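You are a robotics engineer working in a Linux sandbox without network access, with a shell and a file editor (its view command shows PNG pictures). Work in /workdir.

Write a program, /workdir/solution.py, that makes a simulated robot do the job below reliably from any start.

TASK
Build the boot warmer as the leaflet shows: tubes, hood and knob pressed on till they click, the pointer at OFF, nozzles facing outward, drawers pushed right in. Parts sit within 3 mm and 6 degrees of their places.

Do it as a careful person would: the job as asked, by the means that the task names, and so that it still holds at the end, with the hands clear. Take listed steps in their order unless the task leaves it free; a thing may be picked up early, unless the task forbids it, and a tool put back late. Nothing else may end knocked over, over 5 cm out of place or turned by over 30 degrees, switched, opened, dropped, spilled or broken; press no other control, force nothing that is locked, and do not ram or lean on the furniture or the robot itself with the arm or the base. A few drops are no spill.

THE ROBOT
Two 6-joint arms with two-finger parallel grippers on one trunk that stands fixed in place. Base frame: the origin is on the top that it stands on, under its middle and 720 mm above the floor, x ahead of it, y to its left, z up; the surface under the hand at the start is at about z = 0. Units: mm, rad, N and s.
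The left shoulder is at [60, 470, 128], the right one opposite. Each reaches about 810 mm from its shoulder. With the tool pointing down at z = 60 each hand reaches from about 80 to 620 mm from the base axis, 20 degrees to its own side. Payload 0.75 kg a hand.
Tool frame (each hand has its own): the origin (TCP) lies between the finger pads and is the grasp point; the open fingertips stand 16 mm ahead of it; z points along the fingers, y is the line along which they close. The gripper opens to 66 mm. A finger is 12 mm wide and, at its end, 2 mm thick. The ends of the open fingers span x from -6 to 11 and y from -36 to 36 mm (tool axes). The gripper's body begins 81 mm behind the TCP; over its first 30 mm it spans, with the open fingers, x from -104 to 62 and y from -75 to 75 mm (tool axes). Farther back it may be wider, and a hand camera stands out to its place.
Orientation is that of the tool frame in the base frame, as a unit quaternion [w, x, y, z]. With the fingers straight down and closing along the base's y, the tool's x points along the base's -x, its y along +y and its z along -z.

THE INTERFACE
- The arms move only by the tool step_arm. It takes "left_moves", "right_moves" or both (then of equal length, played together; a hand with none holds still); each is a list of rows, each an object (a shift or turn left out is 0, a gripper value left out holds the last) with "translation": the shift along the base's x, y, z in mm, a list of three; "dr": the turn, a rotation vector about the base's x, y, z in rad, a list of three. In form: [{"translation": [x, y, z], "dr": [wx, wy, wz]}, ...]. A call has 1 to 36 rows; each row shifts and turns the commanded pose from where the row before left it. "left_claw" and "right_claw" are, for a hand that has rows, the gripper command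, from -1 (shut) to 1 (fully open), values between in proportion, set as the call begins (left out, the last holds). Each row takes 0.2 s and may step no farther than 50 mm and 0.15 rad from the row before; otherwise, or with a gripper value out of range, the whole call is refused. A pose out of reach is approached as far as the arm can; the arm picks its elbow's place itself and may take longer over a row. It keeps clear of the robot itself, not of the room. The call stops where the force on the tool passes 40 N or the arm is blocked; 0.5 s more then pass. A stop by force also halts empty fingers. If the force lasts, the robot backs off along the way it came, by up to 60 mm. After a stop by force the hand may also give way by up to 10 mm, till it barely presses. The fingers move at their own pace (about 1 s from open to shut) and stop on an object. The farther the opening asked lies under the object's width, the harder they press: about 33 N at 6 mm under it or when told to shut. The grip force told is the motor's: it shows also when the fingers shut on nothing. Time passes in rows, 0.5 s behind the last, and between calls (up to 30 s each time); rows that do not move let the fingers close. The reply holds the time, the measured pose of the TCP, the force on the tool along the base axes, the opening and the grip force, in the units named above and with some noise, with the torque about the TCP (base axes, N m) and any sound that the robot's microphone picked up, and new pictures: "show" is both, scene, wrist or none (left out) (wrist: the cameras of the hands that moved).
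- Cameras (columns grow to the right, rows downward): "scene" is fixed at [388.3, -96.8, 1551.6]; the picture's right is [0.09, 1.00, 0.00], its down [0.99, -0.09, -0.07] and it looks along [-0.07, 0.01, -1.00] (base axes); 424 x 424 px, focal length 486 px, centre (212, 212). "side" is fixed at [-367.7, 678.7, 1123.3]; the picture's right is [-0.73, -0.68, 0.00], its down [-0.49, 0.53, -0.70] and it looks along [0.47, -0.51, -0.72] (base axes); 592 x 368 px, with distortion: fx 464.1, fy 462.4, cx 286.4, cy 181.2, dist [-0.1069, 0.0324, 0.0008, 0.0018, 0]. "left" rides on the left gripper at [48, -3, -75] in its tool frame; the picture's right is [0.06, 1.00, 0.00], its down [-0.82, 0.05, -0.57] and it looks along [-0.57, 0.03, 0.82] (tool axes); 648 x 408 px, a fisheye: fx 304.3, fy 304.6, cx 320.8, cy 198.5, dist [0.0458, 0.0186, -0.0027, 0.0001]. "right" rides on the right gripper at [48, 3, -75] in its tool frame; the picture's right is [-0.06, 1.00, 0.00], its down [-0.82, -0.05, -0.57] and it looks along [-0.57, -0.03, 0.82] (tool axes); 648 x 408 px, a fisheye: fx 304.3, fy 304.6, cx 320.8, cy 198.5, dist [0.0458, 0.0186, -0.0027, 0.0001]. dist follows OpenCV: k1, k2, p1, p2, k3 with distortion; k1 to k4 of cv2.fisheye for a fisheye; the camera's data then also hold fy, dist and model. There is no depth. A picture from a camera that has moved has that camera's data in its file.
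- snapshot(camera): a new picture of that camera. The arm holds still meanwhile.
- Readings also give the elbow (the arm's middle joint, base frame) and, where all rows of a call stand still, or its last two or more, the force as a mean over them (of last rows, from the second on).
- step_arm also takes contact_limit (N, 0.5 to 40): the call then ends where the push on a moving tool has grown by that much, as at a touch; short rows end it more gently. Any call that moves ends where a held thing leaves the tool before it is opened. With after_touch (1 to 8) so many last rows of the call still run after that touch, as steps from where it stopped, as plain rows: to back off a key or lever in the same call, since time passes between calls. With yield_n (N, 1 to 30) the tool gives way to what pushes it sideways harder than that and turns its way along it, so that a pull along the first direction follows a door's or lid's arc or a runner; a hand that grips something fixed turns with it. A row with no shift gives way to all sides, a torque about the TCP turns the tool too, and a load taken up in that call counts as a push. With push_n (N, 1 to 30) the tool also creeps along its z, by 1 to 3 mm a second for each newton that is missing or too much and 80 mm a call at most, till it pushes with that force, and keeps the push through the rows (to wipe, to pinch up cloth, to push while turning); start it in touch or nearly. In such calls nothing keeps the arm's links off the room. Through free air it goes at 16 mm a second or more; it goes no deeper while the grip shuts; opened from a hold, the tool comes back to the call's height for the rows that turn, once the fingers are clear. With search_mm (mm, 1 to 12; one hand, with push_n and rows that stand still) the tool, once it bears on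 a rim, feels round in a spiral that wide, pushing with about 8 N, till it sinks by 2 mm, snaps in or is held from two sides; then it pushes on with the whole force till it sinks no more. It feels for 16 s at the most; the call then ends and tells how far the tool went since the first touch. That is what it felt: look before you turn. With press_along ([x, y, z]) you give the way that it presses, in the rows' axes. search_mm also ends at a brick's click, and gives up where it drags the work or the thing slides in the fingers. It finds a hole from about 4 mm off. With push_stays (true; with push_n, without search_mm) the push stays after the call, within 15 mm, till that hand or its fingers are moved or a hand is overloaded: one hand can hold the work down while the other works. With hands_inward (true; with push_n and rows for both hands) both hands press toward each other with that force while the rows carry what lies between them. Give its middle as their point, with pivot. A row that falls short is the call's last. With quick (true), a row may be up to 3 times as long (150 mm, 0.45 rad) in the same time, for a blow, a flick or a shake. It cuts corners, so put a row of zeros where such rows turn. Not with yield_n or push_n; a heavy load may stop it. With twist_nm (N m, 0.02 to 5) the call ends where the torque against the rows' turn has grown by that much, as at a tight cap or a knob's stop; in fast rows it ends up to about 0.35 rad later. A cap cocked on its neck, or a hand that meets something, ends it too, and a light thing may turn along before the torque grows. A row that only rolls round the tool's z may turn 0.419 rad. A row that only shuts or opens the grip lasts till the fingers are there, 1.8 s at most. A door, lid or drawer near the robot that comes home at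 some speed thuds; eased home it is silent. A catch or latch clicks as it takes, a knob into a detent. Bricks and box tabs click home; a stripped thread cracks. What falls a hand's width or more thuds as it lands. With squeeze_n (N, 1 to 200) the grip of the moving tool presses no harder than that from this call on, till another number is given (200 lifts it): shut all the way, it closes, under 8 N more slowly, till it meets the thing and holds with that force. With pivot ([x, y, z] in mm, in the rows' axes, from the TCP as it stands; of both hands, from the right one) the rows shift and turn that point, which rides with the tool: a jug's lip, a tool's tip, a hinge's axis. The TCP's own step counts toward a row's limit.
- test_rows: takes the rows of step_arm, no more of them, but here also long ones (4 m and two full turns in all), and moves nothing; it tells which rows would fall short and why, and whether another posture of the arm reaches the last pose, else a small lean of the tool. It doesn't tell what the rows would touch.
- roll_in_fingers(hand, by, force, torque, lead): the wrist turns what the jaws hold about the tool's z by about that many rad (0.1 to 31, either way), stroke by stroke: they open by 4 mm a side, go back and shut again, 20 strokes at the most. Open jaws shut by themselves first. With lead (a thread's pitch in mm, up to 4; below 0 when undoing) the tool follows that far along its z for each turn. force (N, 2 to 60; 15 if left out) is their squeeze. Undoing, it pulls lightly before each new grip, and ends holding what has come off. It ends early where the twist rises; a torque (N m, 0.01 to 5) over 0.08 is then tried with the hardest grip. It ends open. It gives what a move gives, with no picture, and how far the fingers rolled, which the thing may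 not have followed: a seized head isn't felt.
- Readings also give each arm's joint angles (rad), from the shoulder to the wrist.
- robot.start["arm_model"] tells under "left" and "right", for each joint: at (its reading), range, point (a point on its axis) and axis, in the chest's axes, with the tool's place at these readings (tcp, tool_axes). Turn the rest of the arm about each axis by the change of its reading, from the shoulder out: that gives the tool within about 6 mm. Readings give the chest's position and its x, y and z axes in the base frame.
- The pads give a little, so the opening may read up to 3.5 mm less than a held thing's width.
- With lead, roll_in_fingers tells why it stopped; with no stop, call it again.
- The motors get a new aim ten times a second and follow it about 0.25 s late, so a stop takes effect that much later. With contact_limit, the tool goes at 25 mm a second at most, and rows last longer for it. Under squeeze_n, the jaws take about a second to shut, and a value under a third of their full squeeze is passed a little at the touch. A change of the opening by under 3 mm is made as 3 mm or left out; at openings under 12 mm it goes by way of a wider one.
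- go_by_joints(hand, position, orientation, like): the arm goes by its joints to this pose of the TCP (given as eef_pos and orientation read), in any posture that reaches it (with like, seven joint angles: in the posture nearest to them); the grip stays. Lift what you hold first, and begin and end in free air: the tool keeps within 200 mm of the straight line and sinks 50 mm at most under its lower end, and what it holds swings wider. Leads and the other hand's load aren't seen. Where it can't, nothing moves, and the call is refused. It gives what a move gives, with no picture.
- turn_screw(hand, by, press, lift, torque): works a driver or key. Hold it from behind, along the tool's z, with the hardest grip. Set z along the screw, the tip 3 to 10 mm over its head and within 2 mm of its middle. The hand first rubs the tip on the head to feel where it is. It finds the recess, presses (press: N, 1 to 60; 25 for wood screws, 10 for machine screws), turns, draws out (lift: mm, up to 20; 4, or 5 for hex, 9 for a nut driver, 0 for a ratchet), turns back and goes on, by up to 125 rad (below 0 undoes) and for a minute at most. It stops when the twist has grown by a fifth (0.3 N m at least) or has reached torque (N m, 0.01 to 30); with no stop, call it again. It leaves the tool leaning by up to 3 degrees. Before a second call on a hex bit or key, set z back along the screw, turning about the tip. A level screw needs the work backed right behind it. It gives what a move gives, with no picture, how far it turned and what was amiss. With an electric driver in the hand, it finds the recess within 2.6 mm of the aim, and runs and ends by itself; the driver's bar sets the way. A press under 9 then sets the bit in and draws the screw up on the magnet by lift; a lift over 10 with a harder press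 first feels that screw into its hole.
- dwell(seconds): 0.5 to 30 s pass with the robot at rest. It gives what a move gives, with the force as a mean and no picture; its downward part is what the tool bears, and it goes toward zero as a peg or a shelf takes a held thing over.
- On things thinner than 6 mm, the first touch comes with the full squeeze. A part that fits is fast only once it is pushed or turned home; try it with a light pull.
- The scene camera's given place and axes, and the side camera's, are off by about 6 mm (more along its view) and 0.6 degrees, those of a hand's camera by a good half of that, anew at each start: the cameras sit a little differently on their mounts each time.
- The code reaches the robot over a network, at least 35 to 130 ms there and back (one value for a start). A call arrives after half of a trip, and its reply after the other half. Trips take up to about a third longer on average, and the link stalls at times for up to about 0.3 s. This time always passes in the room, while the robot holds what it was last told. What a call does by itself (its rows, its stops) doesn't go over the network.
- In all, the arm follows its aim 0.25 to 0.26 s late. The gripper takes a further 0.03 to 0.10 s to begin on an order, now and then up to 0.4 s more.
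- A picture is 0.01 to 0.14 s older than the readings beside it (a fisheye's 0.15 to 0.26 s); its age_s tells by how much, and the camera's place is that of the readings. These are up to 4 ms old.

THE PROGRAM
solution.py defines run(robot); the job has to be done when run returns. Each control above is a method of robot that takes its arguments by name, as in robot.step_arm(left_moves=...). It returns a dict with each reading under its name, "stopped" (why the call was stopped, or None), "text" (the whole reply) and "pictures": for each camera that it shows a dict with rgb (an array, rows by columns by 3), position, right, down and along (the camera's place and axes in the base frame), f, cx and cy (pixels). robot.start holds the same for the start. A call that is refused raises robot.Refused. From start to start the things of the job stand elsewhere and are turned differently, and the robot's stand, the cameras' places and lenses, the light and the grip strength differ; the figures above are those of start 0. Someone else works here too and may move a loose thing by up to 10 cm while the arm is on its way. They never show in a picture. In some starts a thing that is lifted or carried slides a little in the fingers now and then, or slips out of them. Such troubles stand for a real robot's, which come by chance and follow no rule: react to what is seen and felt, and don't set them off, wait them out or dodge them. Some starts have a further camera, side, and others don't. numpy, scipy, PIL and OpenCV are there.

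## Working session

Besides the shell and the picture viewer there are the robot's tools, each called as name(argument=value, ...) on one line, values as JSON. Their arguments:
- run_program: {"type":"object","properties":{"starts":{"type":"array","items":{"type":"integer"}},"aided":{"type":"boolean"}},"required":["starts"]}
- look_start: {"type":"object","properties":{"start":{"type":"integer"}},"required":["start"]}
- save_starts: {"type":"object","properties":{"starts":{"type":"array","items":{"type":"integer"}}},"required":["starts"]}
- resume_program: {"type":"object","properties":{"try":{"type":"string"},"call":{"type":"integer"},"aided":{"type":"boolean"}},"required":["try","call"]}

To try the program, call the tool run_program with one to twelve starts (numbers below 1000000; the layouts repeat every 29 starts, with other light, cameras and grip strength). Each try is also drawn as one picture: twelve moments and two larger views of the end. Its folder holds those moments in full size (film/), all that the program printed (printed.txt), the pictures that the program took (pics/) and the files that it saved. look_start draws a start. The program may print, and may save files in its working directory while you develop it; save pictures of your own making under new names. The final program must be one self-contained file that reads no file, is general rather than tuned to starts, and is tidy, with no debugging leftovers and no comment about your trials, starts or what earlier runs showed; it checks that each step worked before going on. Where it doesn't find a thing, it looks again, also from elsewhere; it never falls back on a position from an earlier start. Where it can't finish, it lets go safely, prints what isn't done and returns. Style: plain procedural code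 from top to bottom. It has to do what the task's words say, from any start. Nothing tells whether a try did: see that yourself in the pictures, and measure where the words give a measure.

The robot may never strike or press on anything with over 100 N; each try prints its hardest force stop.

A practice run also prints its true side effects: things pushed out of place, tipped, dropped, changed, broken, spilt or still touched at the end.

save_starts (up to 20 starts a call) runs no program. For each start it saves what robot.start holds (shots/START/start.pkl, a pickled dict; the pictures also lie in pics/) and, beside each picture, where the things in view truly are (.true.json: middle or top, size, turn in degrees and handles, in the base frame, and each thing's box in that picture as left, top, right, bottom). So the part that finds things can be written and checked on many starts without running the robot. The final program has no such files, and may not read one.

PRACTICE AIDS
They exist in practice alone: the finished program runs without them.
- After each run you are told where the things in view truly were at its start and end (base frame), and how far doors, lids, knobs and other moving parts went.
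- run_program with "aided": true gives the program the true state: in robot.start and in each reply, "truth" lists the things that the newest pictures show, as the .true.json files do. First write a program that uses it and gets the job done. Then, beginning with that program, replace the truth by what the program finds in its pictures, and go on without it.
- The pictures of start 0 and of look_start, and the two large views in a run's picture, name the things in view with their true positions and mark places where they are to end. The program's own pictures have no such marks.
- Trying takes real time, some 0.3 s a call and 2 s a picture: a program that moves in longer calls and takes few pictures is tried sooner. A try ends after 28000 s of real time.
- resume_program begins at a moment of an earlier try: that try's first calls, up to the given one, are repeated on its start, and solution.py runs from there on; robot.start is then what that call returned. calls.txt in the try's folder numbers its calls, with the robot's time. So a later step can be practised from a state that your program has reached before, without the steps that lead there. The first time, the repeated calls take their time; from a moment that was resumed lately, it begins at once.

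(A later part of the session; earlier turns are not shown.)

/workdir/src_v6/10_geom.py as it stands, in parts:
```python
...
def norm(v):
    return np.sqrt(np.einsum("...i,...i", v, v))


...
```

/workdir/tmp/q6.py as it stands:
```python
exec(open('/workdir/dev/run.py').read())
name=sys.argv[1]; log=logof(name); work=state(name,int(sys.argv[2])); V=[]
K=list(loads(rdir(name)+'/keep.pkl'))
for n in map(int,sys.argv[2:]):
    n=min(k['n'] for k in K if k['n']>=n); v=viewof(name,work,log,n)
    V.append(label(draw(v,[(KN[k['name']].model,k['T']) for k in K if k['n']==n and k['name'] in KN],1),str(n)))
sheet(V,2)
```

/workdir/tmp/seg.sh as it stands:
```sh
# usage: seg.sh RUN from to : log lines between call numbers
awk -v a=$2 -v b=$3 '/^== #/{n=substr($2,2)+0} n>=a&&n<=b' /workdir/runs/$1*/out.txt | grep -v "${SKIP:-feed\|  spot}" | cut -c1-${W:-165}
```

View /workdir/tmp/a.png

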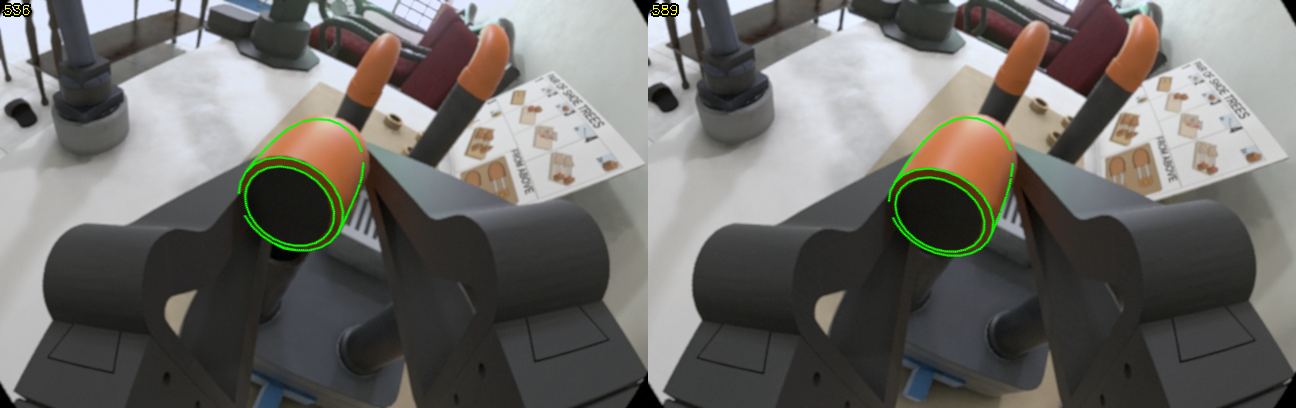

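```bash
cd /workdir; export SKIP="feed\|head pan\|press\|eased"; grep -n "==\|!!\|END" runs/032_start111/out.txt | cut -c1-150; grep "spot .*tube" runs/032_start111/out.txt | head -30; sh tmp/seg.sh 032_start111 370 420 | head -60
```

```text
41:== #51 t=263 drawer right cost 0.2 grip 1 from [-100.1 -214.2   21.7] to seat [  -0.1 -108.6   17.2]
74:== #96 t=332 drawer left cost 0.3 grip 1 from [-158.3  197.4   19.5] to seat [ -0.1 108.8  17.2]
76:!! TROUBLE #98 it is not where it was
81:== #106 t=366 drawer left cost 0.4 grip 1 from [-219.1  216.9   12.7] to seat [  0.  108.9  17.2]
116:== #158 t=433 cartridge right cost 0.6 grip 25 from [ -78.9 -311.2   31.1] to seat [ 3.2  0.1 59. ]
146:== #208 t=525 cartridge left cost 1.3 grip 164 from [ 31.1 306.2  31.4] to seat [40.8  0.  59. ]
168:== #240 t=571 hood left cost 0.6 grip 28 from [-156.5  399.1   21.6] to seat [21.8  0.3 79. ]
192:== #280 t=627 knob right cost 3.3 grip 270 from [-153.6 -368.5   14.2] to flat [  -8. -244.    9.]
199:!! TROUBLE #293 it has slipped too far in the fingers
217:== #319 t=709 knob right cost 0.5 grip 115 from [  -2.9 -237.6   17.8] to seat [-45.8   0.1  79.5]
240:== #354 t=763 long tube right cost 1.6 grip 60 from [  71.6 -431.7   23.5] to seat [ 43.8 -94.9  79. ]
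262:== #391 t=823 long tube right cost 6.2 grip 106 from [ -47.6 -481.1   18.4] to flat [  -2.3 -299.    27.9]
274:== #416 t=866 long tube right cost 0.9 grip 103 from [ -52.2 -265.2   26.2] to seat [43.3 95.1 79. ]
361:!! TROUBLE #562 it does not go in
378:== #588 t=1112 long tube right cost 0.8 grip 101 from [ 106.2 -381.7   89.2] to seat [43.3 95.8 79. ]
457:!! TROUBLE #715 it does not go in
473:== #742 t=1312 long tube right cost 1.0 grip 38 from [ 106.8 -382.    89.4] to seat [42.9 95.3 79. ]
475:!! TROUBLE #744 it is not where it was
482:== #753 t=1360 long tube right cost 1.0 grip 38 from [ 106.2 -384.4   89.4] to seat [42.9 95.4 79. ]
484:!! TROUBLE #754 it is not where it was
503:== #775 t=1454 long tube left cost 3.7 grip 105 from [ -7.3 440.7  23. ] to seat [43.2 95.6 79. ]
523:== #807 t=1516 short tube left cost 0.6 grip 55 from [-49.3 442.2  22.2] to seat [-42.3  95.8  79. ]
557:== #868 t=1675 short tube right cost 0.2 grip 51 from [ 106.7 -385.    59. ] to seat [-42.  -94.1  79. ]
578:== #904 t=1741 nozzle left cost 0.0 grip 4 from [ 93.7 295.9  49.5] to seat [-42.5  96.  159.7]
597:== #934 t=1785 nozzle right cost 3.2 grip 622 from [ 100.2 -161.8   23.8] to seat [-42.8 -94.  159.7]
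604:!! TROUBLE #951 stopped in row 6 (right hand): the held thing left the tool; the commanded pose is now the measured one
609:== #960 t=1854 nozzle right cost 1.9 grip 169 from [   5.5 -193.7   23.5] to seat [-42.8 -93.9 159.7]
628:== #988 t=1908 nozzle right cost 3.6 grip 496 from [ 138.6 -328.7   20.9] to seat [ 43.   96.4 219.7]
650:== #1021 t=1965 nozzle left cost 13.0 grip 1396 from [ 96.9 161.3  27.4] to flat [-174.9  187.4   23.9]
662:== #1051 t=2022 nozzle right cost 3.4 grip 724 from [-187.8  162.9   21.9] to seat [ 42.8 -94.  219.7]
668:!! TROUBLE #1067 stopped in row 1 (right hand): the held thing left the tool; the commanded pose is now the measured one
672:== #1081 t=2094 nozzle right cost 5.1 grip 482 from [-174.5  157.5   15.4] to holder [ 43.4 -93.9 219.7]
690:== #1106 t=2151 nozzle right cost 0.6 grip 6 from [ 28.8 -94.  241.1] to seat [ 43.3 -93.9 219.7]
714:== #1141 inspect
729:   crooked nozzle 1.3069803749309234 False MEND
730:== #1152 t=2282 nozzle left cost 0.6 grip 266 from [-45.4 112.  180.5] to seat [-42.5  95.7 159.7]
749:END #1186 t=2330 cpu=372 mem=301 []
   spot long tube 0.52 [ -7.1 440.2  23.7]
   spot long tube 0.52 [ -7.1 440.2  23.5]
   spot short tube 0.55 [-48.9 441.2  22.2]
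   spot short tube 0.48 [ 11.5 463.4  22.4]
   spot long tube 0.33 [-28.9 464.   22.1]
   spot short tube 0.29 [-25.4 415.8  23.5]
   spot long tube 0.59 [ -47.6 -481.1   18.4]
   spot long tube 0.59 [  71.6 -431.7   23.5]
   spot short tube 0.70 [ -53.6 -451.9   22.7]
   spot long tube 0.57 [  71.6 -431.7   23.5]
   spot short tube 0.44 [  42. -437.   22.]
   spot short tube 0.43 [ 101.  -425.7   25.7]
   spot short tube 0.50 [-49.1 440.5  21.9]
   spot short tube 0.50 [-49.1 440.5  22. ]
   spot short tube 0.46 [ 11.1 462.9  22. ]
   spot short tube 0.35 [-26.1 417.1  26.4]
   spot long tube 0.38 [ 106.2 -384.4   89.4]
   spot long tube 0.37 [ 106.2 -384.4   89.4]
   spot long tube 0.35 [ 106.1 -384.7   88.7]
   spot long tube 0.35 [ 106.1 -384.7   88.7]
   spot long tube 0.50 [ -7.3 440.7  23. ]
   spot long tube 0.49 [ -7.3 440.7  23.1]
   spot short tube 0.50 [-49.3 442.2  22.2]
   spot short tube 0.45 [ 11.5 463.8  22.3]
   spot short tube 0.33 [-23.1 413.8  22. ]
   spot long tube 0.24 [-29.7 464.9  23.3]
   spot short tube 0.29 [-226.8  430.3    7.5]
   spot short tube 0.29 [-227.1  430.1    7.3]
   spot short tube 0.60 [ 106.7 -385.    59. ]
   spot short tube 0.60 [ 106.7 -385.    59. ]
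== #391 t=823 long tube right cost 6.2 grip 106 from [ -47.6 -481.1   18.4] to flat [  -2.3 -299.    27.9]
   seen 0.72 [-0.5  0.1  0.  -0.2  0.   0.3] err[ -90.7 -386.  -122.2] yaw -108/-88 tilt 98/0
   seen 0.67 [ 0.3 -0.6 -0.1  0.2 -0.3 -0. ] err[ -90.6 -386.3 -122.2] yaw -111/-88 tilt 98/0
   at [-0.1 -0.1 -0.2 -0.3  0.8  0.6] [ 0.1 -0.5  1.4]
   shut 29.8 31 [ 0.7 -1.2  6. ]
   held 0.58 292 [-0.4  0.8 -0.7  0.8  1.  -1.3] open 29.8 err[ -90.8 -388.3  -76.6] yaw -113/-88 tilt 97/0
   held 0.59 339 [ 0.  -0.3  0.1  0.1  0.1  0.2] open 29.8 err[ -97.4 -177.9  -91. ] yaw 20/-88 tilt 88/0
   held 0.60 351 [-0.  -0.5  0.1 -0.2  0.1  0.3] open 29.8 err[ -99.7 -174.4 -108.7] yaw 16/-88 tilt 89/0
   mouth [0. 0.] [0.3 0.7 5.3] [-1.2 -2.1 -0.8]
   left 0.71 err[ -95.2 -170.2 -114.8] yaw -143/-88 tilt 91/0
== #416 t=866 long tube right cost 0.9 grip 103 from [ -52.2 -265.2   26.2] to seat [43.3 95.1 79. ]
   seen 0.41 [-0.4  0.7  0.   0.4 -0.9 -0.8] err[ -94.8 -171.2 -115.6] yaw -139/-88 tilt 91/0
   seen 0.42 [ 0.3  0.2  0.1 -0.5  0.2  1.1] err[ -95.3 -171.  -114.5] yaw -130/-88 tilt 90/0
   at [ 0.   0.1 -0.3 -0.2 -0.9 -0.1] [ 0.8  2.2 -1.7]
   shut 30.4 31 [ 0.9  2.2 -0.3]
   held 0.49 247 [ 0.1 -0.8  0.2 -0.6 -0.7 -1.2] open 30.4 err[ -95.  -170.8  -67.9] yaw -113/-88 tilt 90/0
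   held 0.41 164 [-0.4 -0.4  0.6  0.  -0.1 -0.6] open 29.8 err[  3.4 194.6  26. ] yaw -167/-88 tilt 2/0
   support 0.81 180 [ 0.1  0.1 -0.  -0.5 -0.2 -0.1] 2
   held 0.38 157 [ 0.1  0.3  0.2 -0.8  0.  -0.5] open 29.8 err[  1.1 192.2  14.5] yaw -165/-88 tilt 1/0
   support 0.83 444 [-0.1  0.1 -0.1 -0.2  0.3 -0.5] 2
   mouth [0. 0.] [ 0.1 -0.3 21.7] [-0.  -0.4 -3.7]
   #440 None ['the right tool went since the first touch: [-1.5, -0.3, -1.1]']
      felt [ -0.1   0.8 -12.9] [-1.2  0.3  0.2] [ 2.  -1.4  3.8]
   held 0.44 188 [ 0.6 -1.3 -0.4 -0.6  0.  -0.3] open 29.8 err[ -2.4 192.3  27.1] yaw -165/-88 tilt 2/0
   support 0.74 381 [ 0.1  0.1 -0.1 -1.2 -0.2  0.5] 2
   mouth [-1.5  0. ] [-0.  -0.8 22.2] [-2.1 -5.8 -0.2]
   held 0.44 190 [ 0.3 -1.2  0.  -0.7  0.  -0.4] open 29.6 err[ -4.5 192.8  25.9] yaw -165/-88 tilt 1/0
   support 0.75 408 [ 0.1  0.1 -0.1  1.1  0.9 -0.6] 2
   mouth [1.5 0. ] [ 0.2  0.2 21.3] [-3.1 -5.8 -0.8]
   #497 stopped in row 1 (right hand): it sank and bears again, or is held from two sides; the commanded pose is now the measured one ['the right tool went since the
      felt [ -0.1  -0.2 -15. ] [0.1 1.3 1.2] [ 0.6 -1.8  0.6]
   held 0.44 192 [ 0.1 -1.5  0.2 -0.3 -0.  -0.5] open 29.8 err[ -2.1 192.7  25.7] yaw -165/-88 tilt 2/0
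   support 0.71 435 [ 0.1  0.1 -0.1  0.8  0.7 -0.6] 2
   mouth [ 0.  -1.5] [ 0.4  1.3 20.3] [2.8 6.6 0.9]
   held 0.41 170 [ 0.3 -1.1 -0.1 -0.7  0.  -0.8] open 29.6 err[ -1.9 191.5  25.1] yaw -165/-88 tilt 1/0
   support 0.67 444 [ 0.1  0.1 -0.1  0.5  0.5 -0.6] 2
   mouth [0.  1.5] [ 0.3 -0.8 19.3] [-0.1 -1.2 -1.8]
   #546 stopped in row 1 (right hand): it sank and bears again, or is held from two sides; the commanded pose is now the measured one ['the right tool went since the
      felt [ -3.    0.  -15.8] [-1.3 -0.7  1.2] [ 2.  -1.8  1.6]
!! TROUBLE #562 it does not go in
   held 0.51 258 [ 0.2 -0.4  0.2 -0.3 -0.  -0.6] open 29.6 err[ -0.2 191.6  66.5] yaw -165/-88 tilt 1/0
   held 0.59 337 [ 0.2  0.   0.1  0.  -0.  -0.1] open 29.6 err[  58.7 -291.4    4.5] yaw 90/-88 tilt 3/0
   support 0.95 129 [ 0.  -0.  -0.   0.   0.8 -0.8] 2
   held 0.53 286 [ 0.2 -0.4  0.1 -0.  -0.   0.2] open 29.6 err[  62.2 -289.2  -27.2] yaw 90/-88 tilt 0/0
   support 0.84 678 [ 0.5 -0.1  0.1  0.4  0.9 -0.6] 2
   mouth [0. 0.] [-0.  -0.4 20.8] [0.9 0.7 0.5]
   left 0.43 err[  63.2 -287.7  -51.8] yaw 92/-88 tilt 1/0
   support 0.66 6720 [-0.2  0.2  0.2  0.2  0.   0.5] 2
   support 0.63 5934 [-0.1 -0.   0.1  0.4  0.7  0.3] 2
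   again nozzle 0.60 1500 [ 0.2  1.1 -0.2]
```

```bash
cd /workdir; export SKIP="feed\|head pan\|press\|eased"; grep -n "==\|!!\|END" runs/032_start126/out.txt | cut -c1-150; grep -n "held 0\.[012]" runs/032_start126/out.txt | cut -c1-150
```

```text
37:== #45 t=237 drawer right cost 0.2 grip 1 from [ -40.2 -212.4   21.9] to seat [   0.1 -109.    17.2]
70:== #93 t=312 cartridge left cost 2.8 grip 23 from [ -4.5 265.4  30.2] to flat [-188.   80.    0.]
82:== #119 t=354 drawer left cost 0.6 grip 1 from [-181.8  205.2   17.6] to seat [  0.3 108.5  17.2]
136:== #186 t=439 cartridge right cost 0.6 grip 25 from [-187.6   77.6   21.3] to seat [ 3.3  0.1 59. ]
159:== #222 t=485 cartridge right cost 0.7 grip 129 from [-171.1 -252.4   21.7] to seat [41.   0.2 59. ]
180:== #256 t=535 hood left cost 5.0 grip 156 from [-142.7  415.2   21.9] to seat [22.   0.4 79. ]
204:== #300 t=597 knob right cost 0.5 grip 103 from [-141.1 -366.5   18. ] to seat [-45.9   0.1  79.5]
227:== #331 t=643 long tube right cost 1.2 grip 42 from [  63.4 -403.7   26.3] to seat [43.2 94.9 79. ]
290:!! TROUBLE #445 it does not go in
317:== #481 t=889 long tube right cost 1.0 grip 105 from [  79.6 -447.4   22.7] to seat [ 42.9 -94.5  79. ]
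339:== #522 t=949 long tube left cost 2.2 grip 87 from [ 11.9 335.8  25.9] to seat [42.9 95.5 79. ]
360:== #559 t=1003 short tube right cost 1.1 grip 60 from [ -12.7 -429.4   23.3] to seat [-43.  -94.2  79. ]
381:== #591 t=1056 short tube left cost 1.1 grip 60 from [-54.6 375.5  27.2] to seat [-43.1  95.6  79. ]
401:== #621 t=1103 nozzle left cost 0.0 grip 4 from [ 93.9 296.1  48.6] to seat [-43.7  95.7 159.7]
420:== #653 t=1153 nozzle right cost 2.0 grip 677 from [ 105.7 -259.2   27. ] to seat [ 42.9  95.8 219.7]
439:== #685 t=1196 nozzle right cost 2.8 grip 613 from [  64.7 -335.9   23.6] to seat [-43.2 -94.1 159.7]
459:== #712 t=1236 nozzle left cost 11.5 grip 631 from [166.1 249.3  20.9] to flat [-188.4 -138.8   23.9]
472:== #742 t=1290 nozzle right cost 4.3 grip 791 from [-187.5 -115.2   21. ] to seat [ 43.3 -94.4 219.7]
492:== #772 inspect
507:END #784 t=1410 cpu=271 mem=285 []
233:   held 0.12 -131 [ 0.1 -0.8  0.4 -0.4 -0.2 -0.7] open 30.4 err[-50.6 -15.  -29.1] yaw -163/-150 tilt 2/80
235:   held 0.19 -43 [  0.6   9.6   0.8 -10.8  -0.5 -14.5] open 30.4 err[-60.5 -14.3 -33.3] yaw -164/-154 tilt 10/81
246:   held 0.21 -89 [  0.8  16.    6.5 -10.5  -4.  -13. ] open 30.4 err[-55.7  -5.6 -33.3] yaw -168/-159 tilt 17/81
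257:   held 0.20 -31 [  1.4  11.5  -2.4 -10.5   0.8 -13.4] open 30.4 err[-57.2 -17.1 -32.4] yaw -162/-158 tilt 11/80
268:   held 0.10 -134 [ 0.1 -0.1  0.2  0.  -0.   0.1] open 30.4 err[-49.1 -12.4 -29.5] yaw -165/-158 tilt 0/81
279:   held 0.22 -14 [  1.1  11.2  -0.5 -11.4   0.7 -13.3] open 30.4 err[-58.3 -15.2 -34. ] yaw -163/-154 tilt 11/80
291:   held 0.23 -65 [  1.5  16.    5.8 -10.4  -3.8 -13. ] open 30.4 err[-55.6  -5.9 -32.4] yaw -167/-161 tilt 18/81
292:   held 0.27 -64 [ -0.   15.2  -0.6  -7.6   0.5 -12.6] open 30.4 err[-26.3  46.4 -31.1] yaw 120/123 tilt 16/82
294:   held 0.26 -51 [  0.7  15.1  -2.9  -6.9   2.5 -12.8] open 30.4 err[-29.9  44.6 -30.2] yaw 123/128 tilt 16/81
```

```bash
cd /workdir; cat > tmp/s3.py <<'E'
import re,glob,numpy as np
out=[]
def vec(s): return np.array([float(x) for x in s.split()])
for d in sorted(glob.glob('/workdir/runs/0[123]*_start*')):
    run=int(d.split('/')[-1][:3])
    if run<17: continue
    try: T=open(d+'/out.txt').read()
    except: continue
    head=T.split('\n== #')[0]
    sp=[(k,float(m),vec(v)) for k,m,v in re.findall(r'spot (long|short) tube ([\d.]+) \[([^\]]*)\]',head)]
    used=[(k,vec(v)) for k,v in re.findall(r'== #\d+ t=\d+ (long|short) tube .* from \[([^\]]*)\]',T)]
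    seen=[]
    for k,m,p in sp:
        if k=='long' and m>0.36 and not any(np.linalg.norm(p-q)<25 for q in seen):
            seen.append(p)
            sh=[(m2,q) for k2,m2,q in sp if k2=='short' and np.linalg.norm(p-q)<38]
            if not sh: continue
            m2,q=max(sh,key=lambda x:x[0])
            lab='L' if any(k=='long' and np.linalg.norm(v-p)<15 for k,v in used) else 'S' if any(k=='short' and np.linalg.norm(v-q)<15 for k,v in used) else '?'
            out.append((round(m/m2,2),m,m2,lab,d.split('/')[-1]))
out.sort()
print(len(out))
for o in out:
    if o[0]<1.0 or o[3]!='L': print(*o)
E
python3 tmp/s3.py
```

```text
339
0.5 0.37 0.74 S 032_start127
0.51 0.37 0.72 S 024_start63
0.51 0.38 0.74 S 028_start115
0.52 0.42 0.81 S 023_start45
0.53 0.38 0.72 S 023_start55
0.53 0.39 0.74 ? 028_start106
0.53 0.4 0.76 S 020_start40
0.55 0.37 0.67 S 027_start99
0.55 0.42 0.76 S 019_start29
0.56 0.39 0.7 S 032_start128
0.56 0.42 0.75 S 025_start74
0.57 0.39 0.68 S 019_start29
0.57 0.39 0.68 S 032_start131
0.57 0.39 0.69 S 024_start61
0.57 0.39 0.69 S 031_start106
0.57 0.41 0.72 S 031_start119
0.57 0.43 0.76 S 025_start70
0.58 0.38 0.66 S 023_start46
0.58 0.38 0.66 S 027_start98
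0.58 0.4 0.69 S 023_start56
0.58 0.4 0.69 S 025_start76
0.58 0.42 0.72 S 019_start33
0.58 0.42 0.72 S 021_start43
0.58 0.42 0.72 S 023_start55
0.58 0.42 0.72 S 025_start72
0.58 0.42 0.72 S 028_start109
0.59 0.38 0.64 S 019_start33
0.59 0.39 0.66 S 024_start58
0.59 0.41 0.69 S 019_start32
0.59 0.43 0.73 S 028_start110
0.6 0.37 0.62 S 025_start72
0.6 0.39 0.65 S 021_start50
0.6 0.39 0.65 S 024_start67
0.6 0.4 0.67 S 031_start118
0.6 0.42 0.7 S 032_start128
0.6 0.43 0.72 S 025_start72
0.6 0.44 0.73 S 031_start116
0.6 0.44 0.73 S 032_start130
0.61 0.42 0.69 S 024_start59
0.61 0.43 0.7 ? 021_start45
0.61 0.46 0.75 S 025_start77
0.61 0.46 0.75 S 027_start103
0.62 0.37 0.6 S 028_start105
0.62 0.42 0.68 S 028_start114
0.62 0.43 0.69 S 023_start42
0.62 0.45 0.72 S 023_start51
0.62 0.45 0.72 S 031_start119
0.62 0.5 0.8 S 023_start52
0.63 0.38 0.6 S 028_start114
0.63 0.41 0.65 S 024_start60
0.63 0.41 0.65 S 031_start117
0.63 0.43 0.68 S 025_start78
0.63 0.52 0.83 S 024_start69
0.64 0.37 0.58 S 019_start30
0.64 0.38 0.59 ? 020_start42
0.64 0.43 0.67 S 032_start134
0.64 0.44 0.69 S 025_start76
0.64 0.44 0.69 S 032_start132
0.64 0.45 0.7 S 019_start34
0.64 0.47 0.74 S 023_start54
0.64 0.47 0.74 S 025_start81
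0.64 0.49 0.77 S 027_start86
0.64 0.49 0.77 S 031_start119
0.64 0.51 0.8 S 023_start57
0.65 0.41 0.63 S 031_start125
0.65 0.42 0.65 S 027_start103
0.65 0.43 0.66 S 019_start31
0.65 0.44 0.68 S 023_start45
0.65 0.46 0.71 S 024_start62
0.66 0.4 0.61 ? 021_start46
0.66 0.42 0.64 S 025_start79
0.66 0.47 0.71 S 032_start129
0.66 0.49 0.74 S 027_start86
0.66 0.52 0.79 S 024_start61
0.66 0.52 0.79 S 028_start110
0.67 0.37 0.55 S 021_start47
0.67 0.38 0.57 S 031_start124
0.67 0.39 0.58 S 019_start30
0.67 0.42 0.63 ? 021_start45
0.67 0.42 0.63 S 020_start35
0.67 0.42 0.63 S 027_start95
0.67 0.43 0.64 S 028_start109
0.67 0.45 0.67 S 032_start121
0.67 0.46 0.69 S 031_start122
0.67 0.48 0.72 ? 031_start121
0.67 0.49 0.73 S 024_start60
0.67 0.5 0.75 S 032_start132
0.67 0.51 0.76 S 019_start29
0.67 0.51 0.76 S 023_start52
0.68 0.39 0.57 S 032_start126
0.68 0.42 0.62 S 025_start74
0.68 0.45 0.66 S 025_start73
0.68 0.48 0.71 S 021_start44
0.69 0.37 0.54 ? 031_start123
0.69 0.37 0.54 S 024_start59
0.69 0.37 0.54 S 024_start59
0.69 0.41 0.59 S 025_start77
0.69 0.41 0.59 S 032_start134
0.69 0.42 0.61 S 023_start51
0.69 0.43 0.62 S 032_start133
0.69 0.47 0.68 S 032_start128
0.69 0.52 0.75 S 020_start37
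0.69 0.53 0.77 S 027_start92
0.7 0.44 0.63 S 021_start44
0.7 0.48 0.69 S 020_start41
0.7 0.49 0.7 S 025_start78
0.7 0.51 0.73 S 021_start48
0.7 0.52 0.74 S 019_start34
0.71 0.37 0.52 S 032_start123
0.71 0.46 0.65 S 028_start107
0.71 0.51 0.72 S 027_start101
0.71 0.52 0.73 S 024_start58
0.71 0.53 0.75 S 027_start96
0.72 0.38 0.53 S 025_start80
0.72 0.44 0.61 S 027_start102
0.72 0.51 0.71 S 023_start57
0.72 0.54 0.75 S 027_start92
0.72 0.54 0.75 S 031_start118
0.73 0.37 0.51 S 023_start39
0.73 0.46 0.63 S 023_start55
0.73 0.49 0.67 S 031_start125
0.73 0.52 0.71 S 027_start100
0.73 0.53 0.73 S 021_start49
0.74 0.46 0.62 S 027_start102
0.74 0.46 0.62 S 028_start104
0.74 0.5 0.68 S 024_start67
0.74 0.5 0.68 S 027_start99
0.74 0.51 0.69 S 032_start121
0.74 0.52 0.7 S 028_start115
0.75 0.49 0.65 S 025_start71
0.75 0.52 0.69 S 023_start54
0.75 0.52 0.69 S 031_start120
0.75 0.52 0.69 S 032_start131
0.75 0.54 0.72 S 024_start63
0.75 0.56 0.75 S 031_start124
0.76 0.5 0.66 S 020_start41
0.76 0.56 0.74 S 027_start95
0.76 0.56 0.74 S 031_start116
0.77 0.46 0.6 S 020_start38
0.78 0.52 0.67 S 032_start129
0.78 0.53 0.68 S 024_start68
0.78 0.58 0.74 S 024_start66
0.79 0.52 0.66 S 023_start39
0.8 0.55 0.69 S 031_start111
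0.8 0.56 0.7 S 023_start53
0.81 0.42 0.52 S 028_start113
0.81 0.57 0.7 ? 020_start39
0.81 0.61 0.75 ? 020_start42
0.82 0.56 0.68 S 027_start97
0.82 0.58 0.71 ? 028_start111
0.84 0.38 0.45 ? 020_start39
0.84 0.59 0.7 L 032_start111
0.98 0.54 0.55 L 027_start99
1.09 0.49 0.45 ? 020_start39
1.11 0.63 0.57 ? 020_start42
1.24 0.47 0.38 ? 020_start39
1.24 0.62 0.5 ? 031_start121
1.28 0.74 0.58 ? 021_start45
1.29 0.58 0.45 ? 031_start123
1.37 0.67 0.49 ? 020_start42
1.39 0.82 0.59 ? 021_start46
1.4 0.66 0.47 ? 021_start45
1.64 0.72 0.44 ? 021_start46
```

```bash
cd /workdir; export SKIP="feed\|head pan\|press\|eased"; sh tmp/seg.sh 032_start126 331 331 | head -12;  sh tmp/seg.sh 032_start126 331 331 | tail -28; export OMP_NUM_THREADS=1 OPENBLAS_NUM_THREADS=1; python3 tmp/q6.py 032_start126 342 345; cat tmp/q3.py
```

```text
== #331 t=643 long tube right cost 1.2 grip 42 from [  63.4 -403.7   26.3] to seat [43.2 94.9 79. ]
   seen 0.62 [-0.4  0.5  0.2  0.7 -0.6 -0.9] err[ 1.1 -0.4 -0.7] yaw -16/-163 tilt 92/92
   seen 0.63 [-0.   0.4 -0.1  0.2  0.2 -0.7] err[ 1.3 -0.2 -1.4] yaw -15/-163 tilt 92/92
   at [-0.1  0.1  0.3  0.5  0.5  0.9] [-0.1 -0.6  1.3]
   shut 29.6 31 [0.  0.8 1.8]
   held 0.70 508 [ 0.5 -0.3  0.8 -0.1  0.8 -1.2] open 29.6 err[ 1.1 -0.7 -0.4] yaw -19/-164 tilt 92/92
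   held 0.12 -131 [ 0.1 -0.8  0.4 -0.4 -0.2 -0.7] open 30.4 err[-50.6 -15.  -29.1] yaw -163/-150 tilt 2/80
   support 0.83 360 [-0.1  0.  -0.   0.   0.4  0.3] 2
   held 0.19 -43 [  0.6   9.6   0.8 -10.8  -0.5 -14.5] open 30.4 err[-60.5 -14.3 -33.3] yaw -164/-154 tilt 10/81
   support 0.81 696 [-0.1 -0.   0.  -0.1  0.2  0.1] 2
   mouth [0. 0.] [-0.1 -0.7 21.8] [-0.6 -1.6 -2.1]
   held 0.21 -89 [  0.8  16.    6.5 -10.5  -4.  -13. ] open 30.4 err[-55.7  -5.6 -33.3] yaw -168/-159 tilt 17/81
   support 0.84 666 [-0.1 -0.  -0.  -0.3  0.5 -0.8] 2
   mouth [1.5 0. ] [ 0.1 -0.2 22.2] [ 0.4  3.1 -0.2]
   held 0.10 -134 [ 0.1 -0.1  0.2  0.  -0.   0.1] open 30.4 err[-49.1 -12.4 -29.5] yaw -165/-158 tilt 0/81
   support 0.79 681 [-0.1 -0.  -0.  -0.1  0.1 -0.2] 2
   mouth [ 0.  -1.5] [ 0.4 -1.5 23.6] [-1.1 -4.  -0.9]
   held 0.22 -14 [  1.1  11.2  -0.5 -11.4   0.7 -13.3] open 30.4 err[-58.3 -15.2 -34. ] yaw -163/-154 tilt 11/80
   support 0.77 630 [-0.  -0.   0.1 -0.2  0.4 -1. ] 2
   mouth [0.  1.5] [-0.9 -2.2 21.3] [-0.7 -4.1 -0.7]
!! TROUBLE #445 it does not go in
   held 0.23 -65 [  1.5  16.    5.8 -10.4  -3.8 -13. ] open 30.4 err[-55.6  -5.9 -32.4] yaw -167/-161 tilt 18/81
   held 0.27 -64 [ -0.   15.2  -0.6  -7.6   0.5 -12.6] open 30.4 err[-26.3  46.4 -31.1] yaw 120/123 tilt 16/82
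   support 0.76 273 [ 0.1  0.   0.  -0.5 -0.4 -1.2] 2
   held 0.26 -51 [  0.7  15.1  -2.9  -6.9   2.5 -12.8] open 30.4 err[-29.9  44.6 -30.2] yaw 123/128 tilt 16/81
   support 0.67 366 [ 0.1  0.1  0.  -0.4 -0.8 -2.5] 2
   mouth [0. 0.] [-0.4 -1.  20.2] [0.9 0.4 0.9]
   left 0.09 err[24.5 61.5 46.5] yaw 120/-155 tilt 1/86
   support 0.42 333 [ 0.1  0.1 -0.  -0.5  1.1 -2.9] 2
   support 0.65 5730 [ 0.   0.  -0.1  1.   0.5  0. ] 2
   again nozzle 0.13 1296 [-1.4  0.6  8.1]
   again nozzle 0.79 780 [ 0.2  0.4 -0. ]
   again long tube 0.05 2820 [-0.9 -4.  37.7]
   again short tube 0.65 1431 [ 0.1 -0.1 -0. ]
   spot nozzle 0.63 [  64.7 -335.9   23.6]
   spot long tube 0.60 [  79.6 -447.4   22.7]
   spot long tube 0.59 [  79.6 -447.4   22.6]
   spot long tube 0.59 [  79.6 -447.4   22.5]
   support 0.75 6465 [-0.1  0.1 -0.1 -0.1 -0.4  0.5] 2
   support 0.59 5421 [-0.1  0.  -0.1 -1.   0.5  0.2] 2
exec(open('/workdir/dev/run.py').read())
import multiprocessing as mp
def note(*a): pass
new_view=make_view
def old_view(picture,camera,casts):
    rgb = picture["rgb"].astype(np.float32)
    few = rgb[::4, ::4].reshape(-1, 3) + 1
    plain = few[(few.max(1) < 1.32 * few.min(1)) & (few.max(1) < 250) & (few.mean(1) > 0.7 * np.percentile(few.mean(1), 90))]
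    cast = np.median(plain / plain.mean(1, keepdims=True), 0) if len(plain) > 200 else np.ones(3)
    v=new_view(picture,camera,[cast]*25); return v
def job(name):
    global make_view
    log=logof(name); work=state(name,10**6); R=[]
    for k in loads(rdir(name)+'/keep.pkl'):
        if k['name'] not in KN or not log[k['n']-1][2].get('pictures'): continue
        kind=KN[k['name']]; o=[]
        for make_view in (old_view,new_view):
            v=viewof(name,work,log,k['n'])
            f=fit(kind.model,k['T'],[v],[.05]*3+[2.5]*3,(2.5,1.5),pose(apply(k['T'],kind.middle))); o.append(f.met)
        jump=0; r=log[k['n']-1][2]; arm=work.arms[v.hand]
        if r[v.hand+'_grasp_force']>10 and o[1]<0.55 and arm.opening>8:
            part=Record(kind=kind,in_hand=invert(v.tool)@k['T'],met_in_hand=0,width=arm.opening+1); part.pinched=apply(invert(part.in_hand),PINCH); arm.held=part
            sight_held(work,arm,v); jump=norm(apply(part.T,kind.hull)-apply(k['T'],kind.hull)).mean()+1e-6
        R.append((name,k['n'],kind.name,*o,jump))
    return R
names=[os.path.basename(d) for d in sorted(glob.glob('runs/031*'))]+['027_start100','027_start101','027_start97','027_start98']
with mp.Pool(os.cpu_count()) as p: R=sum(p.map(job,names),[])
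np.set_printoptions(precision=3)
for nm in KN:
    a=np.array([r[3:5] for r in R if r[2]==nm and '121' not in r[0]]); print(nm,len(a),a.mean(0),np.percentile(a[:,1]-a[:,0],[0,2,50,98,100]))
print(sum(r[5]>0 for r in R),[r for r in R if r[5]>3])
```

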